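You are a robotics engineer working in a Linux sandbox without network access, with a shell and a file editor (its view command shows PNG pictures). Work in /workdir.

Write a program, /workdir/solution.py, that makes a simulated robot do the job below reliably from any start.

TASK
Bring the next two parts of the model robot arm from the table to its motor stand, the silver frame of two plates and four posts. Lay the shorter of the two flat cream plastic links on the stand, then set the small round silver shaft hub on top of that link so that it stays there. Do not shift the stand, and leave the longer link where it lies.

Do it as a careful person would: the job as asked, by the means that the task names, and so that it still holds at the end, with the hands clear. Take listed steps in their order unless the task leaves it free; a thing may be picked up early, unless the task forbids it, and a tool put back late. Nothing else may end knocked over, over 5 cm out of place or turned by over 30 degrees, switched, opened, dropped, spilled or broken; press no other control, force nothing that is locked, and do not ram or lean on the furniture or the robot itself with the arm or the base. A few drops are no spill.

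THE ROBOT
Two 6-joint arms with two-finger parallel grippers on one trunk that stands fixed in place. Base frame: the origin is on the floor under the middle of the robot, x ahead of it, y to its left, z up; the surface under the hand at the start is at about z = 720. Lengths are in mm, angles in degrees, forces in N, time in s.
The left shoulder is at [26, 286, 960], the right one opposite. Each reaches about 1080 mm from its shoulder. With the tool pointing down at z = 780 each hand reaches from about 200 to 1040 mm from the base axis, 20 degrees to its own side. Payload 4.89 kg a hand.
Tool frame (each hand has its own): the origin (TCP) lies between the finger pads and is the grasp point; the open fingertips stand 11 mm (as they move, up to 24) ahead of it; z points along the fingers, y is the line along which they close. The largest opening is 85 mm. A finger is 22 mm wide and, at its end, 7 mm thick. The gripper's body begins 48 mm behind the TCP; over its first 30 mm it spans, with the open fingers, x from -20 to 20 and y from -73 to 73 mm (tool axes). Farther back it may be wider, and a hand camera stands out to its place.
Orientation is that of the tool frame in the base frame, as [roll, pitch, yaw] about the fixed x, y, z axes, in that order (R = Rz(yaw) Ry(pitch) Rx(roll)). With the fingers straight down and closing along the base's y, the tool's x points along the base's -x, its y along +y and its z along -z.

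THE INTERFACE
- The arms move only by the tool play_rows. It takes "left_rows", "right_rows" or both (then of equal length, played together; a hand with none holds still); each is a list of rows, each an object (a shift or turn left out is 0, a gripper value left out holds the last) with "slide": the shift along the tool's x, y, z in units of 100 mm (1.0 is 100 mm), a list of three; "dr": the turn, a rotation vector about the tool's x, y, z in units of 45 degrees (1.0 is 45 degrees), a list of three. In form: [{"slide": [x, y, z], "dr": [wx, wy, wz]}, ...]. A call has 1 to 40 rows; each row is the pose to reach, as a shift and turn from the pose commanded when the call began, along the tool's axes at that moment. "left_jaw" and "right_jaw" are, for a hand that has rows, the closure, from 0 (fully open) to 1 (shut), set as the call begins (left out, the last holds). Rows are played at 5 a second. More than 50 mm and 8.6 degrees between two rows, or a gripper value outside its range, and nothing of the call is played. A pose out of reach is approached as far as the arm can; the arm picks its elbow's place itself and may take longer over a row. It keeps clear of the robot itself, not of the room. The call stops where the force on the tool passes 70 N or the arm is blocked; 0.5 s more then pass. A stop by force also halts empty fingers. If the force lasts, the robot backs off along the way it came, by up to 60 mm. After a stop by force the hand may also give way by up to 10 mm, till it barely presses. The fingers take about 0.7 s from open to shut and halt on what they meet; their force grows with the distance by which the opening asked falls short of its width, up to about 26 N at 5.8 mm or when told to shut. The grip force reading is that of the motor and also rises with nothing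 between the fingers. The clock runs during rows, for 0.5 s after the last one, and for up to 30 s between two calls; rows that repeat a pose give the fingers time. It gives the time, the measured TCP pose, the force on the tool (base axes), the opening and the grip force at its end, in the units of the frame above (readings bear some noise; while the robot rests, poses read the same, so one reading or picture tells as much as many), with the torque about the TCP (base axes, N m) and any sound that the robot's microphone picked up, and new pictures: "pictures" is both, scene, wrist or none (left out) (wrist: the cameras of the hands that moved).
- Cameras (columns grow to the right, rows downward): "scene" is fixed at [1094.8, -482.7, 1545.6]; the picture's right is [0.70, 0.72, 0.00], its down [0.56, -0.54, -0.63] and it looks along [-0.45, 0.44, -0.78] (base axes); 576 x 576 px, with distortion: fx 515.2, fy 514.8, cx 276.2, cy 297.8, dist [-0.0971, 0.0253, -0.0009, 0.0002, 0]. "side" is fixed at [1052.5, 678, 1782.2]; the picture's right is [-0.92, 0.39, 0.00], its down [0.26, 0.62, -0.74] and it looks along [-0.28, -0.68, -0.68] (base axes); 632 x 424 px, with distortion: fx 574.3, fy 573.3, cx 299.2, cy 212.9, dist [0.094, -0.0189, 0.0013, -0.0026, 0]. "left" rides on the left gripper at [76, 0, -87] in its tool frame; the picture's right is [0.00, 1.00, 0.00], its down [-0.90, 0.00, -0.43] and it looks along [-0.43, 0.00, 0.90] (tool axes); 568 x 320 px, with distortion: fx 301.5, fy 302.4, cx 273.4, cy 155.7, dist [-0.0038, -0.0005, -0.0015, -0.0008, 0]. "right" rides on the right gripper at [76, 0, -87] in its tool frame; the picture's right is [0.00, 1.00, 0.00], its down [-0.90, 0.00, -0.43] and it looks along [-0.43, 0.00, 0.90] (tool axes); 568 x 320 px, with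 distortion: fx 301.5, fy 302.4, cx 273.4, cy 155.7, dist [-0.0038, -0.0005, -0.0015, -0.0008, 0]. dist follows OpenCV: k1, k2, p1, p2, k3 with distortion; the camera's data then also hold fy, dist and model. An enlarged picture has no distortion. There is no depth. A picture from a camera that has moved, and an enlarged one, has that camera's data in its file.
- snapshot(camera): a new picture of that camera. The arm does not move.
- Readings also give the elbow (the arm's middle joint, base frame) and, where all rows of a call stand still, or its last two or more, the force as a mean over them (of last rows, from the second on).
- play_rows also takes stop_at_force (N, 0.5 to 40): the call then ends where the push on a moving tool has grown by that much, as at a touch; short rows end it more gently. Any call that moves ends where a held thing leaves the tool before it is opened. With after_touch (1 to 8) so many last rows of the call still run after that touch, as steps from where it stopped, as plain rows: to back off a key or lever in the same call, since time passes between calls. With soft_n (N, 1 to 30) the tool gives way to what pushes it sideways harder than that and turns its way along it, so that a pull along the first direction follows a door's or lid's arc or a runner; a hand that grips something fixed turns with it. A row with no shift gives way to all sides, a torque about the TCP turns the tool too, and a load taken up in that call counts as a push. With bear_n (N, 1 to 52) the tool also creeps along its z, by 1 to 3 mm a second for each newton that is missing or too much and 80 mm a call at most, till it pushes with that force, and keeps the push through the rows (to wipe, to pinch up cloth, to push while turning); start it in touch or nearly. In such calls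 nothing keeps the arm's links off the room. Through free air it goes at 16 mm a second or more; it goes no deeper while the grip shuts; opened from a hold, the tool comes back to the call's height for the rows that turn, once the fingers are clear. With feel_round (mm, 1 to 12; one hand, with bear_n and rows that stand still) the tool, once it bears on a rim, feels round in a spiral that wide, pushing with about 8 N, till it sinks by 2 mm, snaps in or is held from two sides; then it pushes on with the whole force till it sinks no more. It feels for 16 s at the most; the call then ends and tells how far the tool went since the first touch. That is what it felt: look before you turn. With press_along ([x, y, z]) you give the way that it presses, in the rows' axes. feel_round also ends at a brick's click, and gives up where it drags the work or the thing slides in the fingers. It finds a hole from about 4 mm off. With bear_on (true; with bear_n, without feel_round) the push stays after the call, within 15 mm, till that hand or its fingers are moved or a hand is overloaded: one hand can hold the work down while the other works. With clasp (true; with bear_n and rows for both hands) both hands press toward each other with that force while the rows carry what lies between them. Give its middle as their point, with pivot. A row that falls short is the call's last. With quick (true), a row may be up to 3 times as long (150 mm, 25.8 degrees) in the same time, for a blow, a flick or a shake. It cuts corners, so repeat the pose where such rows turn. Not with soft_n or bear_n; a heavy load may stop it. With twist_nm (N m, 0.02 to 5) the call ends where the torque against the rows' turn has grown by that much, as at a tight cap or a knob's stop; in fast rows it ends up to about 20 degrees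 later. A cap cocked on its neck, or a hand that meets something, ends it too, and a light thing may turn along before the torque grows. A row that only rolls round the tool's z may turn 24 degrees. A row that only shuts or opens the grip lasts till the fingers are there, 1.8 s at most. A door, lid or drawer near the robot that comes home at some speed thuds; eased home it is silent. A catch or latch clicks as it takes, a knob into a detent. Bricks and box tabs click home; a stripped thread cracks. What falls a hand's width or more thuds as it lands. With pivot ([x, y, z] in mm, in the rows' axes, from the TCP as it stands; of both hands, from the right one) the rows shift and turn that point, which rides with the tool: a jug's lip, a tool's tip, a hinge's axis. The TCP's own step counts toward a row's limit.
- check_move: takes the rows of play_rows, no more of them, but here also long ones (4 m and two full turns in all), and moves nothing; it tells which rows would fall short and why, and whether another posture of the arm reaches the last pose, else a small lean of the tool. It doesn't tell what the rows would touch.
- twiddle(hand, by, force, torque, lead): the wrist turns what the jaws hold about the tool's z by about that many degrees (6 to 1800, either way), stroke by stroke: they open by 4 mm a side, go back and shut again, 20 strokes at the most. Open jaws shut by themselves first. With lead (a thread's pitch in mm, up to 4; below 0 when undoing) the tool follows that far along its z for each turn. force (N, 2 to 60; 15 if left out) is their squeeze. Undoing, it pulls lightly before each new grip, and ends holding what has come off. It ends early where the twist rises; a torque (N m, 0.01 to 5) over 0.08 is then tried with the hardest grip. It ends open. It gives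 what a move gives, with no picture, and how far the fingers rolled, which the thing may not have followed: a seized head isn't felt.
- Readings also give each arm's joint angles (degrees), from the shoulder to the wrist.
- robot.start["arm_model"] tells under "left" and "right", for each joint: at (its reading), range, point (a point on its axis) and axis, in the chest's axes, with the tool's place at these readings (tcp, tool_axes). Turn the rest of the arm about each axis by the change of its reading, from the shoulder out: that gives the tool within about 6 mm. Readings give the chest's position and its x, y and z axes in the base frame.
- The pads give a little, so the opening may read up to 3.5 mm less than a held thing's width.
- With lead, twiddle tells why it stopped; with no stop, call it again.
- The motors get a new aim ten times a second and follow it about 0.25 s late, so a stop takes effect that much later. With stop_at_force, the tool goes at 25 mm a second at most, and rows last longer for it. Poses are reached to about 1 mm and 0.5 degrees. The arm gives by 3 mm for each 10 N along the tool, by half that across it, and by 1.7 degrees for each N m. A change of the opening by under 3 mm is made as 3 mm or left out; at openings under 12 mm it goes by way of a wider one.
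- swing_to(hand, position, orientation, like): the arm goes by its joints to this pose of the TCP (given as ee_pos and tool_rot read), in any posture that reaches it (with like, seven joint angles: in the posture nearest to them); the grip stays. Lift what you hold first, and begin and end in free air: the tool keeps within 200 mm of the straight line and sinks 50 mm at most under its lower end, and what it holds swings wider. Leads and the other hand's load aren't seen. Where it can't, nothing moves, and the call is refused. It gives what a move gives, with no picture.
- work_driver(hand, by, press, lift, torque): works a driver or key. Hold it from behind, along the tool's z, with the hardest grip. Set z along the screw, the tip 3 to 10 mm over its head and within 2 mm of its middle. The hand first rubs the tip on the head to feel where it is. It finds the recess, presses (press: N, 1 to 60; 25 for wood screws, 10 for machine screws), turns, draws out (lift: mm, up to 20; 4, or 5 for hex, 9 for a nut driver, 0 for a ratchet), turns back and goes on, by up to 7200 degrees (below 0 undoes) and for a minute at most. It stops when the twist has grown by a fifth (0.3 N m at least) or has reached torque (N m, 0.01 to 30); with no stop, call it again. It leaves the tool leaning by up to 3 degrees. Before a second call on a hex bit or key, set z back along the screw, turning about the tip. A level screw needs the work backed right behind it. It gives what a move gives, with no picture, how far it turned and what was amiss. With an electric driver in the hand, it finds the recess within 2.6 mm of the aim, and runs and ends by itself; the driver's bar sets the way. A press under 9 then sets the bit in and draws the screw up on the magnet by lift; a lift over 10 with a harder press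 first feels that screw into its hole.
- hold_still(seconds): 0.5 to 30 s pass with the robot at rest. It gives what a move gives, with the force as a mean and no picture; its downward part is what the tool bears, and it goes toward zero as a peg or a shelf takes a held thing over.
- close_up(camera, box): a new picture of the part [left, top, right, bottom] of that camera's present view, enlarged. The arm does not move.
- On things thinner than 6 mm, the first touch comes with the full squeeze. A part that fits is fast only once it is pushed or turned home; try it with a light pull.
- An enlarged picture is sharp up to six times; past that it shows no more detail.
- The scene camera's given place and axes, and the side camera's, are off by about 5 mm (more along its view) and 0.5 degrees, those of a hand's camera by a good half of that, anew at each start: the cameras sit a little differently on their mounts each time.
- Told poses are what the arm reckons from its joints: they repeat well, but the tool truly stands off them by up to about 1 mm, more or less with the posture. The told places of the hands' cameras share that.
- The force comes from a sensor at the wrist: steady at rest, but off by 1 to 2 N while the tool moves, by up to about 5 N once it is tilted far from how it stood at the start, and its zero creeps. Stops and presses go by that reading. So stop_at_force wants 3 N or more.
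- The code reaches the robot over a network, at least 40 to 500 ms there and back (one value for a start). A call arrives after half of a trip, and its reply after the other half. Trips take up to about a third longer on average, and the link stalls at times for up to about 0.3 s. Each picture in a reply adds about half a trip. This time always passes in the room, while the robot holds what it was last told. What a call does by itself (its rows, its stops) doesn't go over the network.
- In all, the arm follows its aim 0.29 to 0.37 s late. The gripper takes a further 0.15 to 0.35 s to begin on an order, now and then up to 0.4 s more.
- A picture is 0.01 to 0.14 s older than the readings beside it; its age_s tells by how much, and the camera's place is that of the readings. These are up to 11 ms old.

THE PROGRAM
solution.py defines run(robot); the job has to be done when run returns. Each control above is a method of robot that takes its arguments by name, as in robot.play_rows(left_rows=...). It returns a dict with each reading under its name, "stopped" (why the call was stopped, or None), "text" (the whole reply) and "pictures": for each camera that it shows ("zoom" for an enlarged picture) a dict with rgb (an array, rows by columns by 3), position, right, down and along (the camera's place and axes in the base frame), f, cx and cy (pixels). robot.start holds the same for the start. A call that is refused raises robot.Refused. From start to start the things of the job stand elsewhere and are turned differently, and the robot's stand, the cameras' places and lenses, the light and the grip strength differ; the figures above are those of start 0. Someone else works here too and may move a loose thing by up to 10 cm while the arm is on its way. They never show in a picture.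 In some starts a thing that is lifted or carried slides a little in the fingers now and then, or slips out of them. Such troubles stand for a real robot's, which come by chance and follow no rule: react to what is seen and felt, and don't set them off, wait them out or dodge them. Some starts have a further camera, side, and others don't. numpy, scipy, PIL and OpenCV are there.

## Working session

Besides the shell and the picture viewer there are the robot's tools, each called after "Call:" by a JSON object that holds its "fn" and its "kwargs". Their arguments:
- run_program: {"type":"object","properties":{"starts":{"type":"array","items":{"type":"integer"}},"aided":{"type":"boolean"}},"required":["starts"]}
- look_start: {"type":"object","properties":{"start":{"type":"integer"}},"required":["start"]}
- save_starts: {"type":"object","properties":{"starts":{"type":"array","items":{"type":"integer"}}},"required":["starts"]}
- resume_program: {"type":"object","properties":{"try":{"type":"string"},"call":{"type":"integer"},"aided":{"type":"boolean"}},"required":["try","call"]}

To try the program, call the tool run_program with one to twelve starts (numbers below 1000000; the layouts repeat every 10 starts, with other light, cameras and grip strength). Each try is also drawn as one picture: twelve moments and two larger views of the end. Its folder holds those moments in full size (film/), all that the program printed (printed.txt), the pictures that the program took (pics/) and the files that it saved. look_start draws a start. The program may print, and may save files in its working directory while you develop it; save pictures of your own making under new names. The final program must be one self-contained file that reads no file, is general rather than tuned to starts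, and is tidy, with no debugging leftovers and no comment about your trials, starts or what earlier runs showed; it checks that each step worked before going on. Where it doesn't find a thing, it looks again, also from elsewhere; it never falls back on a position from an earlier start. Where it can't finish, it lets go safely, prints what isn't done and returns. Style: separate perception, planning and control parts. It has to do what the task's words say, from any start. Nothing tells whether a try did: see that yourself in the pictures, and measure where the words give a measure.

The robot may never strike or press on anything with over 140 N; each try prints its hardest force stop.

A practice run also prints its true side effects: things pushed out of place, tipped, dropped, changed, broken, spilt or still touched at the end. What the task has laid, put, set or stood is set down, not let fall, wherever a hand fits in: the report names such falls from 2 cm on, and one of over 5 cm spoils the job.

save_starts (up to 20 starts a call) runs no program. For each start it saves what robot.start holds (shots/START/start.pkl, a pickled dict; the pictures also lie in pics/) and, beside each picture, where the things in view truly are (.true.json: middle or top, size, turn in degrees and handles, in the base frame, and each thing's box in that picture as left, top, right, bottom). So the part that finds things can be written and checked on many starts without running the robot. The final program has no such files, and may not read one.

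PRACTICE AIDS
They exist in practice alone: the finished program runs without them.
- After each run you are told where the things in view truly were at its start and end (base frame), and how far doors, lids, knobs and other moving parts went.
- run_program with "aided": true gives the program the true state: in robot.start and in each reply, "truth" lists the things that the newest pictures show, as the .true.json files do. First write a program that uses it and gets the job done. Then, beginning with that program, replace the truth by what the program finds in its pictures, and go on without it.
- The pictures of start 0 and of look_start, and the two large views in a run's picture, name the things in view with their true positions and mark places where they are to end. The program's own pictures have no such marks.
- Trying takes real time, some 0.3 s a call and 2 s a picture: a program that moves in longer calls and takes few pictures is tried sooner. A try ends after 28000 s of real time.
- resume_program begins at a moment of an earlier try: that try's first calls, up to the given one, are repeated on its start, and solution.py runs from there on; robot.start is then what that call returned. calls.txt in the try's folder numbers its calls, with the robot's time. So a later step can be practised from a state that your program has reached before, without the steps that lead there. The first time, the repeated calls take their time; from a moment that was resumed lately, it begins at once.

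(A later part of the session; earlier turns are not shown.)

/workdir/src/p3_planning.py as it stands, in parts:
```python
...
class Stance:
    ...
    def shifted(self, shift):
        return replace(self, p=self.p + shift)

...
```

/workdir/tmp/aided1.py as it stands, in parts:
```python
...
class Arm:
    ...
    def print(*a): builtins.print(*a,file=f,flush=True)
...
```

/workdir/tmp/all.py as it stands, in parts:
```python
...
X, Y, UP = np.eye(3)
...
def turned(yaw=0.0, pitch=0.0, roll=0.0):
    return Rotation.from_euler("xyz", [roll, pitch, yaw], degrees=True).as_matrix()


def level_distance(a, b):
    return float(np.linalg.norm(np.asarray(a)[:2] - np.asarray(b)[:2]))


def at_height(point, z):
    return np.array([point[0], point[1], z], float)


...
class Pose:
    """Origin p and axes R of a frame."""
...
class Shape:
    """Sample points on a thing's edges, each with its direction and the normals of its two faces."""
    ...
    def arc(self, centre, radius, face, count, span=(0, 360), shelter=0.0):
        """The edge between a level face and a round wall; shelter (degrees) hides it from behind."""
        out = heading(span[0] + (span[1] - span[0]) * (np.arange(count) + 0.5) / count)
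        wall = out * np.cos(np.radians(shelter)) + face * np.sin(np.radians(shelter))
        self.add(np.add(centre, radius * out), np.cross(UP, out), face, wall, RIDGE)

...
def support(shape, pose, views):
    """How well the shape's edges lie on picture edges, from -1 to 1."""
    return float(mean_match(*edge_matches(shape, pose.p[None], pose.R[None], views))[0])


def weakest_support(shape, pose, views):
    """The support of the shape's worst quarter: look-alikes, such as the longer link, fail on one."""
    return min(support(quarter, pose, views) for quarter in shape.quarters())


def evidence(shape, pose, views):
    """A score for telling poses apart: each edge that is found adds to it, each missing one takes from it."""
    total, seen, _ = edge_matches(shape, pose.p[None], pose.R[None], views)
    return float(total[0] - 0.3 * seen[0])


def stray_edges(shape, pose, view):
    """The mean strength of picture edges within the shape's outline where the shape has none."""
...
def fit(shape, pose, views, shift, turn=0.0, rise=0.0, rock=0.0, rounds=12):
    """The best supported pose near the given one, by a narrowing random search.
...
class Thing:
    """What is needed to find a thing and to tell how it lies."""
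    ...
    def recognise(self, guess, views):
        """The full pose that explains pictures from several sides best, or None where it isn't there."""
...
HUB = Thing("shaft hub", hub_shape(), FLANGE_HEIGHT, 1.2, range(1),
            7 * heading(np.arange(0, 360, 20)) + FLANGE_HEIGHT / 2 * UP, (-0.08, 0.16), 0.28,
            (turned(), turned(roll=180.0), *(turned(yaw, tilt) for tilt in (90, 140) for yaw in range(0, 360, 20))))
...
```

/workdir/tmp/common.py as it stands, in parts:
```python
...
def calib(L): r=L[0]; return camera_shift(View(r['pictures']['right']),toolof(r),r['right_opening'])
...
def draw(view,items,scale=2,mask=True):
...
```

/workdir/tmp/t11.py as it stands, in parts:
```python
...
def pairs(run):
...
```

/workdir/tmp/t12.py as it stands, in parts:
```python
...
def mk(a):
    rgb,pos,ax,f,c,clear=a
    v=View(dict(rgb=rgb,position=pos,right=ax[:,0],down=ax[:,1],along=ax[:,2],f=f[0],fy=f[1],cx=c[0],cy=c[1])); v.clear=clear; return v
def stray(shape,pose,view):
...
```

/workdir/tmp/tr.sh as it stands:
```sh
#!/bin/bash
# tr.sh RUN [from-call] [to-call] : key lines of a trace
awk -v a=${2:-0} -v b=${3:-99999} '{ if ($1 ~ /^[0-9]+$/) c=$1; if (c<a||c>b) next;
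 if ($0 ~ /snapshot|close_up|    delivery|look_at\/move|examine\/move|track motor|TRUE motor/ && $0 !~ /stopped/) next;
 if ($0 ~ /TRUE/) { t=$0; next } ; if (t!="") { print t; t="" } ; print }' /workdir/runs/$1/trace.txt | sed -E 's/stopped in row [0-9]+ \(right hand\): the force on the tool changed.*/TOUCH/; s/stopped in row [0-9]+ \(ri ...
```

```bash
cd /workdir; cp -r src src_v2; tmp/tr.sh 012_start42 30 175 | grep -v "sightings link z879 $" | cut -c1-150 | head -110
```

```text
 recognise link [533.7 -6.6 720. ] y66 t0.0 s0.75 w0.69
 grasp deliver w38 az60 lean40 cant0 sink4.1
32 47.4 pick/move [528.8 -15.2 820.2] 60 40 -0 w 58.1 corner 798.1 
33 50.3 pick/feel [528.6 -15.8 770.7] 60 40 0 w 58.1 corner 748.7 
 track link [533.4 -6.2 720. ] y66 t0.0 s0.86 w0.83
35 53.2 pick/feel [528.7 -15.4 741.6] 60 40 0 w 58.3 corner 719.6 TOUCH
36 54.1 pick/move [528.8 -15.6 744.6] 60 40 -0 w 58.3 corner 722.6 
37 55.8 pick/grip [528.8 -15.5 744.6] 60 40 -0 w 38.7 corner 719.9 
 TRUE link [533, -5, 729] 67.0 0 [720, 737]
38 56.8 pick/rise/move [528.5 -15.3 769.5] 60 40 -0 w 36.1 corner 744.6 
 TRUE link [534, -7, 731] 71.0 2 [721, 742]
 check_load True [531.9 -9.5 739.5] y66 t12.0
40 57.6 deliver/move [528.7 -15.2 772.3] 60 40 -0 w 0.0 corner 746.5 LEFT
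 TRUE link [534, -6, 728] 71.0 0 [720, 737]
41 58.9 deliver/move [528.8 -15.2 772.4] 60 40 -0 w 0.0 corner 746.6 
42 60.2 recover/move [528.8 -15.3 802.4] 60 40 -0 w 0.0 corner 776.6 
 recover RECOVERED from the part slipped out of the fingers
 landings [542. -44. 736.]
 recognise link [534.6 -7.2 720. ] y71 t0.0 s0.79 w0.72
 grasp deliver w38 az71 lean40 cant0 sink4.1
73 106.0 pick/move [531.8 -16.2 820.2] 71 40 -0 w 58.3 corner 798.2 
74 108.8 pick/feel [531.3 -16.8 771.1] 71 40 0 w 58.3 corner 749.1 
 track link [534.1 -6.9 720. ] y71 t0.0 s0.84 w0.77
76 111.6 pick/feel [531.5 -16.9 741.6] 71 40 -0 w 58.3 corner 719.6 TOUCH
77 112.5 pick/move [529.3 -16.8 744.3] 71 40 -0 w 58.3 corner 722.3 
78 114.8 pick/grip [529.8 -16.8 744.6] 71 40 -0 w 38.7 corner 720.0 
 TRUE link [533, -6, 729] 71.0 0 [720, 737]
79 115.9 pick/rise/move [529.9 -17.1 769.6] 71 40 -0 w 38.7 corner 745.0 
 TRUE link [533, -6, 754] 71.0 0 [745, 762]
 check_load True [533.6 -6. 745.3] y71 t1.0
81 117.5 deliver/move [630.3 -42.6 794.3] 65 40 -0 w 7.9 corner 768.4 LEFT
 TRUE link [574, -20, 728] 68.0 0 [720, 737]
82 118.8 deliver/move [630.5 -42.8 794.1] 65 40 -0 w 0.0 corner 768.4 
83 120.1 recover/move [631. -42.9 824. ] 65 40 -0 w 0.0 corner 798.3 
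 recover RECOVERED from the part slipped out of the fingers
 landings [566. -48. 728.]; [594. 12. 728.]; [530. 8. 728.]; [650. -48. 896.]
 recognise link [574.7 -21.2 720. ] y68 t0.0 s0.71 w0.61
 grasp deliver w38 az68 lean40 cant0 sink4.1
114 164.4 pick/move [570.8 -30.8 820.1] 68 40 -0 w 59.2 corner 798.3 
115 167.3 pick/feel [570.3 -30.5 770.7] 68 40 -0 w 59.2 corner 748.9 
 track link [574.7 -20.6 720. ] y68 t0.0 s0.86 w0.81
117 170.2 pick/feel [571.2 -30.2 741.5] 68 40 0 w 59.2 corner 719.7 TOUCH
118 171.1 pick/move [571. -29.9 743.6] 68 40 -0 w 59.2 corner 721.8 
119 173.4 pick/grip [571.1 -30.1 744.8] 68 40 -0 w 38.7 corner 720.2 
 TRUE link [575, -20, 728] 69.0 0 [720, 737]
120 174.5 pick/rise/move [571.1 -30.5 769.3] 68 40 0 w 38.7 corner 744.6 
 TRUE link [574, -20, 753] 68.0 0 [744, 762]
 check_load True [574.7 -21.1 744.9] y68 t1.2
122 179.0 deliver/move [ 980.8 -131.2 922.9] 65 40 -0 w 34.3 corner 897.9 
 TRUE link [978, -136, 905] 65.0 6 [890, 919]
 check_load True [ 981. -133.2 893.3] y66 t7.1
124 180.5 deliver/set_down/move [999.1 -89.5 925.7] 65 40 0 w 34.3 corner 900.6 
 TRUE link [996, -95, 907] 65.0 6 [893, 922]
125 183.4 deliver/set_down/feel [999.2 -89.6 906.6] 65 40 0 w 34.3 corner 881.5 
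 TRUE link [996, -95, 889] 65.0 2 [879, 899]
126 188.8 recover/put_aside/move [615.7 -77.4 778.7] 95 47 -0 w 33.2 corner 754.5 
 TRUE link [616, -86, 758] 95.0 12 [739, 778]
127 189.7 put_aside/set_down/move [614.9 -76.9 759.3] 95 47 0 w 33.2 corner 735.2 
 TRUE link [615, -86, 739] 95.0 12 [720, 759]
128 192.3 put_aside/set_down/feel [615. -77.4 746.2] 95 47 -0 w 33.2 corner 722.2 TOUCH
 TRUE link [616, -86, 729] 95.0 0 [720, 737]
129 194.0 put_aside/set_down/release [615. -77.4 746.2] 95 47 -0 w 49.5 corner 723.7 
 TRUE link [616, -86, 728] 95.0 0 [720, 737]
130 195.3 set_down/rise/move [615.4 -77.3 781.3] 95 47 -0 w 49.5 corner 758.8 
 recover RECOVERED from nothing bears the link
 recognise link [616.2 -87.1 720. ] y95 t0.0 s0.77 w0.72
 grasp deliver w38 az95 lean40 cant0 sink4.1
137 210.1 pick/move [617.2 -97.5 819.4] 95 40 0 w 58.3 corner 797.4 
138 213.0 pick/feel [617.5 -97.7 771.4] 95 40 -0 w 58.3 corner 749.4 
 track link [615.6 -86.6 720. ] y95 t0.0 s0.85 w0.78
140 215.7 pick/feel [616.2 -97.1 741.7] 95 40 -0 w 58.3 corner 719.7 TOUCH
141 216.6 pick/move [616.2 -97. 744.8] 95 40 0 w 58.3 corner 722.8 
142 218.7 pick/grip [616.7 -96.7 744.7] 95 40 0 w 38.7 corner 720.0 
 TRUE link [616, -86, 729] 95.0 0 [720, 737]
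143 219.8 pick/rise/move [616.7 -96.6 769.4] 95 40 0 w 38.7 corner 744.7 
 TRUE link [616, -86, 753] 95.0 0 [745, 762]
 check_load True [615.7 -86.3 745.3] y95 t1.2
145 225.0 deliver/move [ 980.6 -132.9 922.5] 65 40 -0 w 38.1 corner 897.8 
 TRUE link [984, -125, 907] 65.0 2 [896, 917]
 check_load True [ 984.8 -125.7 898.8] y65 t2.6
147 226.3 deliver/set_down/move [995.7 -99.4 914.6] 65 40 0 w 38.1 corner 889.9 
 TRUE link [999, -91, 899] 66.0 2 [888, 909]
148 228.8 deliver/set_down/feel [995.4 -99.2 903.9] 65 40 0 w 38.1 corner 879.2 TOUCH
 TRUE link [999, -91, 888] 65.0 0 [879, 896]
149 230.3 deliver/set_down/release [995.5 -99.2 903.9] 65 40 0 w 54.3 corner 881.2 
 TRUE link [999, -91, 887] 65.0 0 [879, 896]
150 231.5 set_down/rise/move [995.5 -99. 938.5] 65 40 0 w 54.3 corner 915.8 
 sightings link z879 [999.1 -91.8 879. ] y65 t0.0 s0.75 w0.71
 recognise link [999.3 -92.3 879. ] y65 t0.0 s0.70 w0.68
 sightings hub z896 
 sightings hub z888 
 sightings hub z879 
 recognise hub [646.9 1.1 720. ] y-15 t0.0 s0.53 w0.38
 grasp deliver w20 az50 lean30 cant0 sink3.6
161 251.8 pick/move [644.3 -1.4 821.6] 50 30 -0 w 39.6 corner 796.3 
162 254.7 pick/feel [644.4 -1.2 772.7] 50 30 -0 w 39.6 corner 747.5 
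 track hub [646.3 1.5 720. ] y-7 t0.0 s0.69 w0.65
164 257.5 pick/feel [644.5 -1.2 744.7] 50 30 0 w 40.0 corner 719.5 TOUCH
165 258.4 pick/move [643.5 -1.6 746.1] 50 30 -0 w 39.6 corner 720.9 
166 260.0 pick/grip [643.5 -1.5 746.2] 50 30 -0 w 19.1 corner 719.5 
167 261.1 pick/rise/move [643.8 -1.4 771.3] 50 30 0 w 19.1 corner 744.6 
 TRUE hub [646, 2, 751] -69.0 0 [745, 757]
 check_load True [646.2 0.9 745.1] y-7 t0.3
169 265.4 deliver/move [ 977.9 -122. 940.8] 55 30 -0 w 19.1 corner 914.1 
 TRUE hub [980, -118, 921] -65.0 0 [915, 927]
 check_load True [ 980.3 -119. 914.6] y-2 t0.3
 track link [999. -91.8 879. ] y65 t0.0 s0.71 w0.39
171 266.5 deliver/set_down/move [ 982.8 -124.6 932.6] 55 30 -0 w 19.1 corner 905.9 
 TRUE hub [985, -121, 912] -65.0 0 [906, 919]
172 268.9 deliver/set_down/feel [ 982.9 -124.8 922. ] 55 30 0 w 19.1 corner 895.3 TOUCH
```

```bash
cd /workdir && for r in 40 41 44 46 49; do echo == $r; tmp/tr.sh 012_start$r | grep -E "sightings|recognise|landings|LEFT|RECOV|grasp" | grep -v "z8[0-9][0-9] $" | cut -c1-230; done
```

```text
== 40
 sightings link z720 [ 652. -131.4 720. ] y-164 t0.0 s0.75 w0.73
 sightings hub z720 [620.5 30.2 720. ] y1 t0.0 s0.56 w0.52; [ 858.1 -101.7 720. ] y3 t0.0 s0.50 w0.45; [ 611. -142.9 720. ] y-8 t0.0 s0.40 w0.28
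 sightings motor stand z879 [ 995.6 -144.9 879. ] y82 t0.0 s0.81 w0.75
 recognise link [ 652.4 -131.5 720. ] y-164 t0.0 s0.81 w0.76
 grasp deliver w38 az196 lean35 cant0 sink4.1
 sightings link z879 [ 998.1 -141.2 879. ] y65 t0.0 s0.73 w0.70
 recognise link [ 998.1 -141.3 879. ] y65 t0.0 s0.70 w0.66
 sightings hub z896 [ 982.5 -222.1 896. ] y-5 t0.0 s0.35 w0.30
 recognise hub None
 sightings hub z879 [ 981.5 -228.8 879. ] y-4 t0.0 s0.35 w0.29; [980.8 -58.9 879. ] y1 t0.0 s0.35 w0.29
 recognise hub None
 recognise hub None
 recognise hub [621.5 30.1 720. ] y-5 t0.0 s0.56 w0.53
 grasp deliver w20 az50 lean25 cant0 sink3.6
 sightings hub z896 [ 984. -170.8 896. ] y-2 t0.0 s0.56 w0.51
 recognise hub [ 984.1 -170.8 896. ] y-2 t0.0 s0.49 w0.44
== 41
 sightings link z720 [551.9 69.2 720. ] y-61 t0.0 s0.79 w0.75
 sightings hub z720 [515.3 -57.5 720. ] y-7 t0.0 s0.62 w0.53; [859.4 -0.6 720. ] y6 t0.0 s0.41 w0.31
 sightings motor stand z879 [998. -43.5 879. ] y82 t0.0 s0.82 w0.72
 recognise link [552. 69.1 720. ] y-61 t0.0 s0.78 w0.76
 grasp deliver w38 az119 lean40 cant-0 sink4.1
 sightings link z879 [995.2 -48.5 879. ] y-120 t0.0 s0.76 w0.72
 recognise link [995.4 -48.6 879. ] y-120 t0.0 s0.69 w0.64
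 sightings hub z888 [981.6 38. 888. ] y-2 t0.0 s0.37 w0.28
 recognise hub None
 sightings hub z879 [981.7 41.7 879. ] y-1 t0.0 s0.38 w0.30
 recognise hub None
 recognise hub [515.6 -58.1 720. ] y-4 t0.0 s0.63 w0.57
 grasp deliver w20 az100 lean45 cant-0 sink3.6
 sightings hub z896 [1012.4 -18.8 896. ] y7 t0.0 s0.55 w0.50
 recognise hub [1012.3 -19.5 896. ] y10 t0.0 s0.52 w0.47
== 44
 sightings link z720 [ 572.8 -263.1 720. ] y141 t0.0 s0.77 w0.69
 sightings hub z720 [ 618.3 -168.4 720. ] y-0 t0.0 s0.61 w0.50
 sightings motor stand z879 [ 996.1 -147. 879. ] y82 t0.0 s0.81 w0.74
 recognise link [ 573.3 -263.4 720. ] y141 t0.0 s0.80 w0.77
 grasp deliver w38 az141 lean35 cant0 sink4.1
 sightings link z879 [ 999. -141.8 879. ] y65 t0.0 s0.75 w0.70
 recognise link [ 999.3 -142.2 879. ] y65 t0.0 s0.72 w0.68
 sightings hub z879 [ 980.5 -227.3 879. ] y1 t0.0 s0.36 w0.29
 recognise hub None
 recognise hub [ 618.4 -168.1 720. ] y5 t0.0 s0.60 w0.50
 grasp deliver w20 az50 lean25 cant0 sink3.6
 sightings hub z896 [ 985.4 -173.2 896. ] y2 t0.0 s0.67 w0.60
 recognise hub [ 985.7 -173.7 896. ] y4 t0.0 s0.49 w0.43
== 46
 sightings link z720 [ 629.3 -201.2 720. ] y-58 t0.0 s0.73 w0.69
 sightings hub z720 [561.3 63.7 720. ] y-9 t0.0 s0.66 w0.61; [859.9 -50.2 720. ] y-10 t0.0 s0.35 w0.34; [ 651.6 -237.5 720. ] y-0 t0.0 s0.41 w0.28
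 sightings motor stand z879 [996.3 -95.4 879. ] y82 t0.0 s0.80 w0.74
 recognise link [ 629.5 -201.8 720. ] y-58 t0.0 s0.67 w0.60
 grasp deliver w38 az122 lean35 cant-0 sink4.1
40 65.8 deliver/move [ 789.4 -170.8 938.1] 60 35 -0 w 0.0 corner 911.8 LEFT
 recover RECOVERED from the part slipped out of the fingers
 landings [ 718. -132. 728.]; [ 658. -156. 728.]; [ 682. -216. 864.]; [ 742. -192. 904.]
 recognise link [ 693.2 -144.8 724.6] y-160 t0.0 s0.67 w0.58
 grasp deliver w38 az26 lean35 cant-0 sink4.1
 sightings link z879 [993.5 -98.8 879. ] y-125 t0.0 s0.74 w0.72
 recognise link [993.2 -98.9 879. ] y-125 t0.0 s0.42 w0.38
 recognise hub [562.2 63. 720. ] y-15 t0.0 s0.53 w0.45
 grasp deliver w20 az50 lean35 cant0 sink3.6
 sightings hub z896 [1013.5 -71.5 896. ] y-3 t0.0 s0.58 w0.51
 recognise hub [1012.6 -72.5 896. ] y-10 t0.0 s0.29 w0.09
== 49
 sightings link z720 [ 572.2 -133.9 720. ] y103 t0.0 s0.78 w0.71
 sightings hub z720 [654.8 128.1 720. ] y-5 t0.0 s0.66 w0.61; [860.7 -52.8 720. ] y-11 t0.0 s0.44 w0.38
 sightings motor stand z879 [996.5 -96. 879. ] y82 t0.0 s0.82 w0.75
 recognise link [ 572. -132.9 720. ] y103 t0.0 s0.79 w0.73
 grasp deliver w44 az103 lean35 cant0 sink4.1
38 60.3 pick/rise/move [ 579.6 -169.7 769.7] 103 35 -0 w 31.7 corner 744.0 LEFT
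 recover RECOVERED from the part slipped out of the fingers
 landings 
 sightings link z720 [ 572.1 -133.9 720. ] y103 t0.0 s0.78 w0.70
 recognise link [ 571.8 -133.1 720. ] y103 t0.0 s0.80 w0.74
 grasp deliver w44 az103 lean35 cant0 sink4.1
 sightings link z879 [999.5 -91.9 879. ] y60 t0.0 s0.75 w0.69
 recognise link [999.4 -91.8 879. ] y60 t0.0 s0.59 w0.55
 recognise hub [654.2 128.5 720. ] y-6 t0.0 s0.53 w0.42
 grasp deliver w20 az170 lean25 cant-0 sink3.6
 sightings hub z896 [ 982.2 -121.5 896. ] y6 t0.0 s0.67 w0.62
 recognise hub [ 982. -121.8 896. ] y8 t0.0 s0.37 w0.30
```

```bash
cd /workdir && tmp/tr.sh 012_start46 38 90 | cut -c1-150 | head -30; cat tmp/t11.py | head -40; ls -la runs/012_start46/
```

```text
38 61.2 pick/rise/move [ 631. -204. 771.1] 122 35 0 w 38.9 corner 746.1 
 TRUE link [629, -202, 753] -58.0 0 [745, 762]
 check_load True [ 630.3 -202. 745.8] y-58 t0.2
40 65.8 deliver/move [ 789.4 -170.8 938.1] 60 35 -0 w 0.0 corner 911.8 LEFT
 TRUE link [693, -145, 731] -160.0 3 [720, 743]
41 67.2 deliver/move [ 789.5 -170.9 938.2] 60 35 -0 w 0.0 corner 911.9 
42 68.5 recover/move [ 789.4 -170.9 968.5] 60 35 -0 w 0.0 corner 942.2 
 recover RECOVERED from the part slipped out of the fingers
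 sightings link z879 
 landings [ 718. -132. 728.]; [ 658. -156. 728.]; [ 682. -216. 864.]; [ 742. -192. 904.]
 recognise link [ 693.2 -144.8 724.6] y-160 t0.0 s0.67 w0.58
 grasp deliver w38 az26 lean35 cant-0 sink4.1
73 114.2 pick/move [ 691.3 -146. 825.5] 26 35 0 w 59.2 corner 803.4 
74 117.2 pick/feel [ 691.4 -146.1 776.9] 26 35 -0 w 59.2 corner 754.8 
 track link [ 693.4 -144.5 724.6] y-160 t0.0 s0.81 w0.77
76 120.0 pick/feel [ 692. -145.8 743.2] 26 35 -0 w 59.2 corner 721.1 
77 120.9 pick/move [ 691.5 -146.2 750.6] 26 36 0 w 59.2 corner 728.5 
78 123.5 pick/grip [ 691.5 -146. 750.7] 26 36 0 w 38.9 corner 725.7 
 TRUE link [693, -143, 731] -160.0 3 [720, 743]
79 124.8 pick/rise/move [ 690.9 -145.8 775.9] 26 36 0 w 38.9 corner 750.9 
 TRUE link [692, -143, 757] -160.0 3 [745, 768]
 check_load True [ 692.9 -143.3 749. ] y-160 t2.5
81 129.7 deliver/move [ 977.7 -129.9 925. ] 60 35 0 w 38.9 corner 900.0 
 TRUE link [978, -126, 905] -126.0 3 [893, 917]
 check_load True [ 978.2 -126.6 897.5] y-126 t3.0
83 131.1 deliver/set_down/move [ 993.3 -103.4 919.1] 60 35 -0 w 38.9 corner 894.1 
 TRUE link [993, -100, 899] -126.0 3 [887, 911]
84 133.6 deliver/set_down/feel [ 994. -102.9 907.5] 60 36 0 w 38.3 corner 882.4 TOUCH
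 TRUE link [994, -99, 888] -125.0 1 [879, 897]
85 135.1 deliver/set_down/release [ 994. -102.9 907.5] 60 36 0 w 54.5 corner 884.6 
# evaluate recognise on logged zoom pairs
exec(open('/workdir/tmp/common.py').read())
import re
def pairs(run):
    L=pickle.load(open(f'runs/{run}/log.pkl','rb'))
    R=[r for r in L if 'right' in r['pictures'] and r['right_opening']>83][:5]
    off=np.median([c for c in (calib([r]) for r in R) if c is not None],0)
    truth={}; out=[]; Z=[]
    for r in L:
        for t in r.get('truth',[]): truth[t['name']]=t
        if 'zoom' in r['pictures']:
            p=dict(r['pictures']['zoom']); p['position']=p['position']+toolof(r).R@off
            Z.append((View(p,toolof(r),r['right_opening']),r))
            if len(Z)==2:
                V=[z[0] for z in Z]
                A=np.zeros((3,3)); b=np.zeros(3)
                for v in V:
                    d=unit(v.axes@np.r_[(np.array(v.clear.shape[::-1])/2-v.centre)/v.focal,1]); M=np.eye(3)-np.outer(d,d); A+=M; b+=M@v.position
                mid=np.linalg.solve(A,b)
                th=LINK if V[0].pixels_per_mm(mid)<3 else HUB
                out.append((r['call'],th,mid,V,dict(truth[th.name]))); Z=[]
    return out
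if __name__=='__main__':
    D=[]
    for run in sys.argv[1:]:
        for c,th,mid,V,t in pairs(run):
            D.append((run,c,th.name,mid,[(v.rgb.astype(np.uint8),v.position,v.axes,v.focal,v.centre,v.clear) for v in V],t))
    pickle.dump(D,open('tmp/zooms.pkl','wb')); print(len(D))
total 26196
drwxr-xr-x  4 agent agent     4096 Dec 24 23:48 .
drwxr-xr-x 50 agent agent     4096 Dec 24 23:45 ..
-rw-r--r--  1 agent agent     2349 Jan  1  1970 calls.txt
drwxr-xr-x  2 agent agent     4096 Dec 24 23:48 film
-rw-r--r--  1 agent agent  1227377 Jan  1  1970 film.png
-rw-r--r--  1 agent agent 25481828 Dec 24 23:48 log.pkl
drwxr-xr-x  2 agent agent     4096 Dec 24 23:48 pics
-rw-r--r--  1 agent agent      122 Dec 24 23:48 printed.txt
-rw-r--r--  1 agent agent    70004 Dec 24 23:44 solution.py
-rw-r--r--  1 agent agent    11967 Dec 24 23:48 trace.txt
```

```bash
cd /workdir && cat > tmp/t21.py <<'EOF'
exec(open('/workdir/tmp/t11.py').read().split("if __name__")[0])
Thing.settled=lambda s,p:p
for run in sys.argv[1:]:
    L=pickle.load(open(f'runs/{run}/log.pkl','rb'))
    R=[r for r in L if 'right' in r['pictures'] and r['right_opening']>83][:5]
    cs=[calib([r]) for r in R]
    print(run,'calib',sum(c is not None for c in cs),np.median([c for c in cs if c is not None],0))
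    for c,th,mid,V,t in pairs(run):
        if level_distance(mid,t['centre'])>15: continue
        z0=t['foot_top_z'][0]
        tp=Pose(at_height(t['centre'],z0),turned(t['yaw']))
        p=th.recognise(tp.shifted(np.array([1.,-1,0])),V)
        print('  ',c,th.name,z0,None if p is None else ('err',p(th.shape.middle)-tp(th.shape.middle),'tilt %.1f'%p.tilt,'s%.2f w%.2f'%(support(th.shape,p,V),weakest_support(th.shape,p,V)),'stray %.2f'%max(stray_edges(th.shape,p,v) for v in V)))
EOF
python3 tmp/t21.py 012_start4{0,1,2,3,4} > tmp/a.txt & python3 tmp/t21.py 012_start4{5,6,7,8,9} > tmp/b.txt; wait; cat tmp/a.txt tmp/b.txt | sed "s/array//; s/[(),']//g; s/  */ /g"
```

```text
012_start40 calib 5 [ 1.7 1.3 -4.5]
 31 short link 720.0 err [-0.6 0.5 -0. ] tilt 0.7 s0.81 w0.76 stray 0.23
 51 short link 879.0 err [-1. 0.7 0.4] tilt 0.7 s0.72 w0.68 stray 0.24
 67 shaft hub 720.0 err [-0.5 0.1 0.3] tilt 2.7 s0.61 w0.54 stray 0.38
 87 shaft hub 896.0 err [-0.8 0.2 -0.4] tilt 2.2 s0.53 w0.42 stray 0.37
012_start41 calib 5 [-1.4 -2.5 -0.7]
 31 short link 720.0 err [0.1 1.1 0.7] tilt 0.4 s0.80 w0.78 stray 0.19
 63 shaft hub 720.0 err [0.7 0.9 0.2] tilt 1.1 s0.63 w0.60 stray 0.36
 83 shaft hub 896.0 err [0.4 1.4 0.6] tilt 1.8 s0.55 w0.50 stray 0.39
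012_start42 calib 5 [ 2.1 3.5 -4.4]
 31 short link 720.0 err [ 0.6 -0.6 0.7] tilt 0.2 s0.78 w0.73 stray 0.26
 136 short link 720.0 err [ 0.1 -1.1 0.5] tilt 0.4 s0.78 w0.75 stray 0.21
 156 short link 879.0 err [ 0.3 -1.3 0.2] tilt 0.4 s0.71 w0.68 stray 0.25
 160 shaft hub 720.0 err [ 0.9 -0.9 -0.4] tilt 3.8 s0.57 w0.52 stray 0.40
 180 shaft hub 896.0 err [ 2. -2.7 -0.7] tilt 162.8 s0.54 w0.47 stray 0.40
 184 shaft hub 896.0 err [ 0.9 -1.3 -0.1] tilt 4.1 s0.47 w0.41 stray 0.38
 204 shaft hub 896.0 err [ 0.9 -1.4 0.1] tilt 2.0 s0.50 w0.46 stray 0.38
012_start43 calib 5 [ 4.3 -0.4 -2.6]
 31 short link 720.0 err [ 0.4 -0.6 0. ] tilt 0.4 s0.78 w0.72 stray 0.24
 51 short link 879.0 err [ 0.2 -0.2 -0.7] tilt 0.4 s0.68 w0.66 stray 0.23
 55 shaft hub 720.0 err [ 0.5 -0.4 -0.7] tilt 5.3 s0.59 w0.50 stray 0.42
 75 shaft hub 896.0 err [ 1.5 -1.3 -1.6] tilt 166.3 s0.56 w0.52 stray 0.43
012_start44 calib 5 [-2.1 -0.4 1.7]
 31 short link 720.0 err [ 0.3 -0.3 -0.5] tilt 0.5 s0.81 w0.78 stray 0.17
 51 short link 879.0 err [ 0.3 -1.3 -0.2] tilt 0.4 s0.73 w0.67 stray 0.20
 59 shaft hub 720.0 err [-0.6 -1.1 -0.3] tilt 2.2 s0.63 w0.55 stray 0.39
 79 shaft hub 896.0 err [-0.2 -1.7 -0.3] tilt 3.1 s0.57 w0.50 stray 0.39
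012_start45 calib 5 [ 0.5 -1.3 -0.6]
 55 shaft hub 720.0 err [-0.6 0.5 0.2] tilt 2.9 s0.64 w0.61 stray 0.39
 75 shaft hub 896.0 err [-0.7 0.9 0.1] tilt 4.0 s0.56 w0.52 stray 0.39
012_start46 calib 5 [ 2. -0.1 -7.6]
 31 short link 720.0 err [0.6 0.2 1.9] tilt 1.1 s0.79 w0.74 stray 0.20
 92 short link 879.0 err [-0.8 0.2 2.8] tilt 1.0 s0.72 w0.68 stray 0.23
 96 shaft hub 720.0 err [ 0.2 -0. 1.4] tilt 2.5 s0.65 w0.56 stray 0.37
 116 shaft hub 896.0 err [-0.3 -0.5 2.1] tilt 6.1 s0.52 w0.48 stray 0.38
012_start47 calib 5 [ 2.3 -0.9 -0.2]
 31 short link 720.0 err [-0.4 0.9 0.7] tilt 0.5 s0.78 w0.71 stray 0.21
 51 short link 879.0 err [-0.2 0.6 0.3] tilt 0.6 s0.74 w0.66 stray 0.20
 55 shaft hub 720.0 err [-0.2 0.2 0. ] tilt 1.0 s0.65 w0.64 stray 0.36
 75 shaft hub 896.0 err [-0.7 0.2 -0.2] tilt 4.8 s0.53 w0.46 stray 0.42
012_start48 calib 5 [-0.3 -1.6 -1.4]
 31 short link 720.0 err [1.1 0.2 1.2] tilt 0.8 s0.78 w0.73 stray 0.20
 51 short link 879.0 err [0.7 0.4 1.3] tilt 0.4 s0.73 w0.67 stray 0.20
 55 shaft hub 720.0 err [0.7 0.3 0.5] tilt 1.1 s0.67 w0.65 stray 0.36
 75 shaft hub 896.0 err [0.1 0.9 1. ] tilt 1.4 s0.56 w0.53 stray 0.38
012_start49 calib 5 [ 2.7 -0.5 -2.1]
 31 short link 720.0 err [-0.1 0.1 0.5] tilt 0.4 s0.80 w0.75 stray 0.22
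 68 short link 720.0 err [ 0.8 -0. 0.5] tilt 0.2 s0.81 w0.75 stray 0.22
 88 short link 879.0 err [-0.6 0.2 1.6] tilt 0.3 s0.72 w0.67 stray 0.24
 92 shaft hub 720.0 err [ 0.3 -0.5 1. ] tilt 1.7 s0.62 w0.56 stray 0.40
 112 shaft hub 896.0 err [ 0. -0.9 1.9] tilt 4.4 s0.53 w0.50 stray 0.38
```

```bash
cd /workdir && tmp/tr.sh 012_start42 172 205 | cut -c1-150 | grep -E "recog|sight|grasp"; cat > tmp/t22.py <<'EOF'
exec(open('/workdir/tmp/t11.py').read().split("if __name__")[0])
Thing.settled=lambda s,p:p
ims=[]
for run,call in (('012_start42',180),('012_start43',75)):
    for c,th,mid,V,t in pairs(run):
        if c!=call: continue
        tp=Pose(at_height(t['centre'],t['foot_top_z'][0]),turned(t['yaw']))
        p=th.recognise(tp.shifted(np.array([1.,-1,0])),V)
        up=fit(th.shape,tp,V,1.5,turn=2.,rise=2.,rock=4.)
        print(evidence(th.shape,p,V),evidence(th.shape,up,V),support(th.shape,p,V),support(th.shape,up,V),up.tilt,up.p-tp.p, V[0].rgb.shape)
        for v in V:
            ims+= [draw(v,[],1,False),draw(v,[(th.shape,p,(0,0,255))],1,False),draw(v,[(th.shape,up,(0,255,0))],1,False)]
ims=[cv2.resize(i[i.shape[0]//5:-i.shape[0]//5,i.shape[1]//5:-i.shape[1]//5],(300,300)) for i in ims]
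cv2.imwrite('tmp/a.png',np.vstack([np.hstack(ims[k:k+6]) for k in (0,6)]))
EOF
python3 tmp/t22.py
```

```text
 sightings hub z896 [ 985.3 -122.2 896. ] y-2 t0.0 s0.55 w0.43
 recognise hub [ 985.5 -122.8 906.9] y9 t163.4 s0.54 w0.44
 recognise hub [ 986.1 -122.5 896. ] y9 t0.0 s0.38 w0.34
 grasp deliver w20 az50 lean30 cant0 sink3.6
 sightings hub z896 [ 985.3 -122.9 896. ] y-3 t0.0 s0.52 w0.46
 recognise hub [ 986. -122.3 896. ] y-8 t0.0 s0.45 w0.34
30.921822665675194 29.99629315382675 0.5397040498137298 0.48516230227570645 5.645914894670182 [ 1.8 -1.1 -0.2] (319, 568, 3)
34.20153024499355 34.040674600362784 0.5630886921684989 0.5088384931995356 1.9641963678996288 [ 0.4 -0.5 -1.2] (319, 568, 3)
```

View /workdir/tmp/a.png

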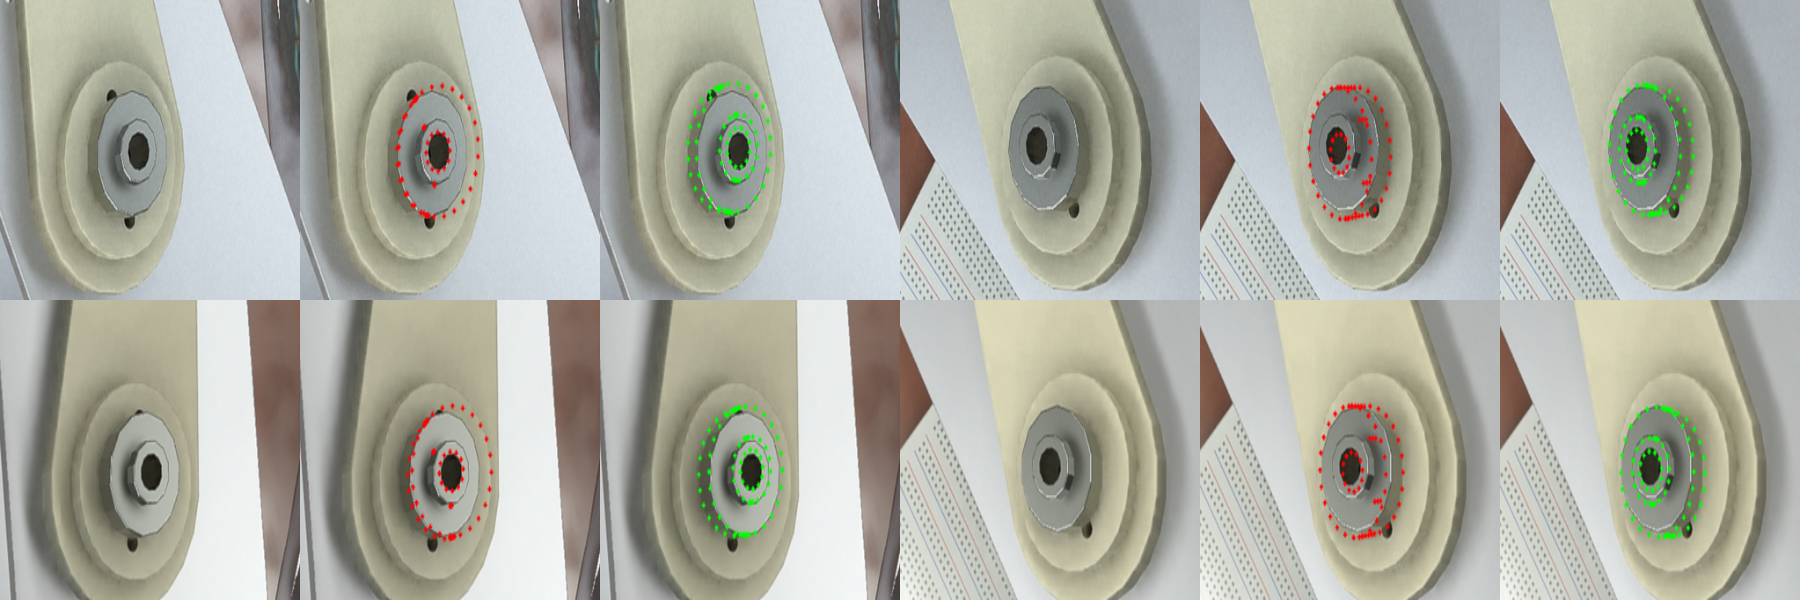

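```bash
cd /workdir && cat tmp/t12.py; ls runs; cp tmp/zooms.pkl tmp/zooms_old.pkl; python3 tmp/t11.py $(cd runs; ls -d 008_* 009_* 010_* 011_* 012_*) ; python3 - <<'EOF'
import pickle,collections
D=pickle.load(open('/workdir/tmp/zooms.pkl','rb')); print(len(D), len(pickle.load(open('/workdir/tmp/zooms_old.pkl','rb'))))
import numpy as np
print(collections.Counter((d[2], np.linalg.norm(np.array(d[5]['centre'][:2])-d[3][:2])<15 and round(d[5]['tilt']/20)*20) for d in D))
EOF
```

```text
exec(open('/workdir/tmp/common.py').read())
D=pickle.load(open('tmp/zooms.pkl','rb'))
def mk(a):
    rgb,pos,ax,f,c,clear=a
    v=View(dict(rgb=rgb,position=pos,right=ax[:,0],down=ax[:,1],along=ax[:,2],f=f[0],fy=f[1],cx=c[0],cy=c[1])); v.clear=clear; return v
def stray(shape,pose,view):
    m=np.zeros(view.clear.shape,np.uint8); px=view.project(pose(shape.points))
    cv2.fillConvexPoly(m,cv2.convexHull(px.round().astype(np.int32)),1)
    eye=pose.inverse()(view.position); P,T,A,B,K=shape.samples
    facing=sum((f@eye>np.sum(f*P,1)).astype(int) for f in (A,B)); sh=K[np.arange(len(facing)),facing]>0
    s=view.pixels_per_mm(pose.p)
    for u in px[sh]: cv2.circle(m,tuple(u.round().astype(int)),int(1.8*s),0,-1)
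    e=np.linalg.norm(view.field(1.5),axis=2)
    return e[m>0].mean() if m.any() else 0
out=[]
for run,c,name,mid,A,t in D:
    th=LINK if name=='short link' else HUB
    if name!=sys.argv[1]: continue
    V=[mk(a) for a in A]
    if th is LINK: mid=np.array(t['centre'],float)
    true=np.linalg.norm(np.array(t['centre'])-mid)<(14 if th is HUB else 25)
    g=Pose(mid-turned(t['yaw'])@th.shape.middle+np.random.default_rng(c).normal(0,float(sys.argv[2]),3),turned(t['yaw']*(th is LINK)+float(sys.argv[3])))
    keep={}
    def settled(p): keep['p']=p; return p
    th.settled=settled
    ws=weakest_support; globals()['weakest_support']=lambda s,p,v:(keep.__setitem__('p',p),ws(s,p,v))[1]
    t0=time.time(); r=th.recognise(g,V); t0=time.time()-t0; globals()['weakest_support']=ws
    p=keep.get('p',g)
    each=[fit(th.shape,p,[v],0.7,rounds=6) for v in V]
    s2=[support(th.shape,q,[v]) for q,v in zip(each,V)]; w2=[ws(th.shape,q,[v]) for q,v in zip(each,V)]
    print(run[4:],c,'TRUE ' if true else 'false',t['tilt'] if true else '', 'got' if r else 'no','t%.0f s%.2f w%.2f'%(p.tilt,support(th.shape,p,V),ws(th.shape,p,V)),'%.1fs'%t0,'stray %.2f %.2f'%tuple(stray_edges(th.shape,q,v) for q,v in zip(each,V)))
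    out.append((true,draw(V[0],[(th.shape,p,(0,0,255))],1)[90:230,214:354],draw(V[1],[(th.shape,p,(0,0,255))],1)[90:230,214:354]))
pickle.dump(out,open('tmp/o.pkl','wb'))
002_start0
003_start0
004_start0
004_start1
004_start2
004_start3
005_start10
005_start11
005_start12
005_start13
005_start14
005_start3
005_start4
005_start5
005_start6
005_start7
005_start8
005_start9
006_start0
007_start20
008_start21
008_start22
008_start23
008_start24
008_start25
008_start26
008_start27
008_start28
008_start29
009_start28
009_start30
010_start28
010_start33
010_start35
011_start30
011_start31
011_start33
011_start35
012_start40
012_start41
012_start42
012_start43
012_start44
012_start45
012_start46
012_start47
012_start48
012_start49
200
200 110
Counter({('short link', 0): 85, ('shaft hub', 0): 85, ('shaft hub', 180): 12, ('shaft hub', 140): 12, ('shaft hub', 80): 4, ('short link', 180): 2})
```

```bash
cd /workdir && cat > tmp/t23.py <<'EOF'
exec(open('/workdir/tmp/t12.py').read().split("def stray(")[0])
H=[(d[0],d[1],[mk(a) for a in d[4]],d[5]) for d in D if d[2]=='shaft hub' and np.linalg.norm(np.array(d[5]['centre'])-d[3])<14 and d[5]['tilt']<3]
print(len(H)); H=H[::2]
# per view pose fits
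items=[]
for run,c,V,t in H:
    tp=Pose(at_height(t['centre'],t['foot_top_z'][0]),np.eye(3))
    p=fit(HUB.shape,tp,V,1.5,rise=2.)
    for v in V: items.append((v,fit(HUB.shape,p,[v],0.6,rounds=8),t['foot_top_z'][0]))
def ring(z,r,face,shelter,n=24):
    s=Shape([0,0,6],10); s.arc([0,0,z],r,face,n,shelter=shelter); return s
def scan(name,z0,r0,face,shelter):
    zs=z0+np.arange(-1.5,1.6,.5); rs=r0+np.arange(-.8,.81,.2)
    M=np.array([[np.mean([support(ring(z,r,face,shelter),p,[v]) for v,p,f in items]) for r in rs] for z in zs])
    print(name,'r',np.round(rs,1).tolist())
    for z,m in zip(zs,M): print('  z%.1f'%z,' '.join('%.2f'%x for x in m))
scan('flange top',8,10,UP,0); scan('flange bottom',0,10,-UP,0); scan('collar top',12,5,UP,0); scan('bore',12,3,UP,90); scan('collar base',8,5,-UP,0)
EOF
python3 tmp/t23.py
```

```text
49
flange top r [9.2, 9.4, 9.6, 9.8, 10.0, 10.2, 10.4, 10.6, 10.8]
  z6.5 0.52 0.60 0.62 0.59 0.52 0.44 0.35 0.27 0.20
  z7.0 0.58 0.68 0.70 0.66 0.58 0.46 0.32 0.20 0.14
  z7.5 0.62 0.71 0.73 0.69 0.61 0.46 0.28 0.16 0.12
  z8.0 0.65 0.70 0.72 0.69 0.59 0.43 0.27 0.17 0.12
  z8.5 0.63 0.67 0.67 0.63 0.53 0.41 0.30 0.21 0.15
  z9.0 0.58 0.62 0.59 0.54 0.47 0.40 0.33 0.26 0.19
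  z9.5 0.50 0.52 0.50 0.46 0.42 0.39 0.35 0.29 0.24
flange bottom r [9.2, 9.4, 9.6, 9.8, 10.0, 10.2, 10.4, 10.6, 10.8]
  z-1.5 0.48 0.51 0.51 0.50 0.49 0.47 0.45 0.43 0.42
  z-1.0 0.44 0.49 0.51 0.51 0.49 0.48 0.47 0.45 0.43
  z-0.5 0.38 0.46 0.50 0.50 0.49 0.48 0.47 0.46 0.44
  z0.0 0.30 0.41 0.47 0.50 0.50 0.48 0.47 0.47 0.45
  z0.5 0.21 0.33 0.43 0.48 0.49 0.48 0.47 0.47 0.46
  z1.0 0.16 0.25 0.36 0.44 0.48 0.48 0.46 0.46 0.46
  z1.5 0.16 0.19 0.28 0.38 0.44 0.47 0.46 0.46 0.46
collar top r [4.2, 4.4, 4.6, 4.8, 5.0, 5.2, 5.4, 5.6, 5.8]
  z10.5 0.41 0.44 0.42 0.33 0.30 0.32 0.34 0.33 0.26
  z11.0 0.37 0.47 0.52 0.44 0.33 0.32 0.33 0.27 0.18
  z11.5 0.39 0.49 0.53 0.46 0.42 0.40 0.29 0.16 0.10
  z12.0 0.42 0.49 0.46 0.47 0.52 0.44 0.26 0.11 0.06
  z12.5 0.38 0.42 0.44 0.48 0.49 0.40 0.26 0.14 0.06
  z13.0 0.30 0.37 0.45 0.44 0.39 0.34 0.28 0.19 0.11
  z13.5 0.29 0.34 0.36 0.35 0.32 0.29 0.27 0.23 0.17
bore r [2.2, 2.4, 2.6, 2.8, 3.0, 3.2, 3.4, 3.6, 3.8]
  z10.5 0.56 0.59 0.62 0.61 0.56 0.51 0.49 0.47 0.45
  z11.0 0.58 0.68 0.78 0.80 0.70 0.56 0.45 0.38 0.32
  z11.5 0.61 0.78 0.88 0.89 0.82 0.66 0.42 0.23 0.17
  z12.0 0.64 0.83 0.90 0.91 0.86 0.72 0.41 0.13 0.11
  z12.5 0.63 0.79 0.87 0.88 0.82 0.65 0.40 0.19 0.15
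  z13.0 0.57 0.70 0.79 0.79 0.69 0.54 0.41 0.33 0.28
  z13.5 0.50 0.58 0.63 0.60 0.54 0.48 0.46 0.44 0.39
collar base r [4.2, 4.4, 4.6, 4.8, 5.0, 5.2, 5.4, 5.6, 5.8]
  z6.5 0.40 0.47 0.48 0.43 0.41 0.40 0.41 0.44 0.46
  z7.0 0.31 0.44 0.50 0.47 0.40 0.37 0.37 0.40 0.43
  z7.5 0.20 0.35 0.47 0.51 0.45 0.36 0.33 0.36 0.40
  z8.0 0.14 0.22 0.38 0.49 0.50 0.41 0.30 0.29 0.35
  z8.5 0.20 0.14 0.25 0.42 0.50 0.46 0.34 0.25 0.28
  z9.0 0.35 0.18 0.15 0.30 0.44 0.47 0.39 0.27 0.23
  z9.5 0.53 0.34 0.16 0.18 0.33 0.43 0.41 0.32 0.23
```

```bash
cd /workdir && cat > tmp/t24.py <<'EOF'
exec(open('/workdir/tmp/t12.py').read().split("def stray(")[0])
from multiprocessing import Pool
cv2.setNumThreads(1)
H=[d for d in D if d[2]=='shaft hub']
def job(d):
    run,c,name,mid,A,t=d; V=[mk(a) for a in A]; th=HUB
    true=np.linalg.norm(np.array(t['centre'])-mid)<14
    g=Pose(mid-th.shape.middle+np.random.default_rng(c).normal(0,1.0,3),np.eye(3))
    keep={}
    th.settled=lambda p:p
    r=th.recognise(g,V)
    m=None
    if r is not None and true and (t['tilt']<5 or t['tilt']>175):
        mid=r(th.shape.middle); o=[]
        for rest in th.rests[:2]:
            s=Pose(mid-rest@th.shape.middle,rest)
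            s=fit(th.shape,fit(th.shape,s,V,3.,turn=3.,rise=3.,rock=5.,rounds=7),V,1.5,turn=2.,rise=2.,rock=4.)
            o.append(evidence(th.shape,s,V))
        m=(o[0]-o[1])*(1 if t['tilt']<5 else -1)
    return run,c,true,t['tilt'],t['foot_top_z'][0],None if r is None else (r.tilt,support(th.shape,r,V),weakest_support(th.shape,r,V),max(stray_edges(th.shape,r,v) for v in V)),m
with Pool(2) as P: R=P.map(job,H)
T=[r for r in R if r[2]]; F=[r for r in R if not r[2]]
print('true',len(T),'missed',[r[:5] for r in T if r[5] is None])
print('wrong tilt',[(r[0],r[1],r[3],round(r[5][0])) for r in T if r[5] and abs(r[5][0]-r[3])>10])
for nm,sel in (('up table',lambda r:r[3]<5 and r[4]<800),('up boss',lambda r:r[3]<5 and r[4]>800),('down',lambda r:r[3]>175),('other',lambda r:5<=r[3]<=175)):
    S=[r for r in T if sel(r) and r[5]]; a=np.array([r[5] for r in S])
    print(nm,len(S),'tilt err max %.1f'%max(abs(r[5][0]-r[3]) for r in S),'s min %.2f med %.2f w min %.2f med %.2f stray max %.2f'%(a[:,1].min(),np.median(a[:,1]),a[:,2].min(),np.median(a[:,2]),a[:,3].max()),'margins',np.sort([r[6] for r in S if r[6] is not None])[:5])
print('false',len(F),'accepted',[(r[0],r[1],np.round(r[5],2).tolist()) for r in F if r[5]])
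EOF
time python3 tmp/t24.py
```

```text
true 73 missed [('009_start30', 363, np.True_, 90, 718.0), ('011_start30', 300, np.True_, 90, 717.0)]
wrong tilt [('012_start42', 180, 0, 163), ('012_start42', 184, 0, 162), ('012_start43', 75, 0, 166)]
up table 27 tilt err max 5.2 s min 0.51 med 0.63 w min 0.40 med 0.58 stray max 0.48 margins [5.1 6.  6.  7.2 8.6]
up boss 22 tilt err max 166.2 s min 0.49 med 0.54 w min 0.40 med 0.49 stray max 0.44 margins [-2.4  0.7  1.2  2.1  4.3]
down 9 tilt err max 7.8 s min 0.49 med 0.56 w min 0.41 med 0.48 stray max 0.20 margins [15.3 17.6 18.5 19.7 20.7]
other 13 tilt err max 1.9 s min 0.50 med 0.57 w min 0.31 med 0.48 stray max 0.42 margins []
false 40 accepted [('009_start28', 196, [176.03, 0.64, 0.62, 0.13]), ('009_start28', 213, [177.53, 0.62, 0.55, 0.12]), ('009_start28', 230, [138.4, 0.55, 0.38, 0.23]), ('009_start28', 247, [1.75, 0.66, 0.64, 0.39]), ('009_start30', 321, [173.86, 0.52, 0.47, 0.18])]
real	5m26.393s
user	10m40.124s
sys	0m0.442s
```

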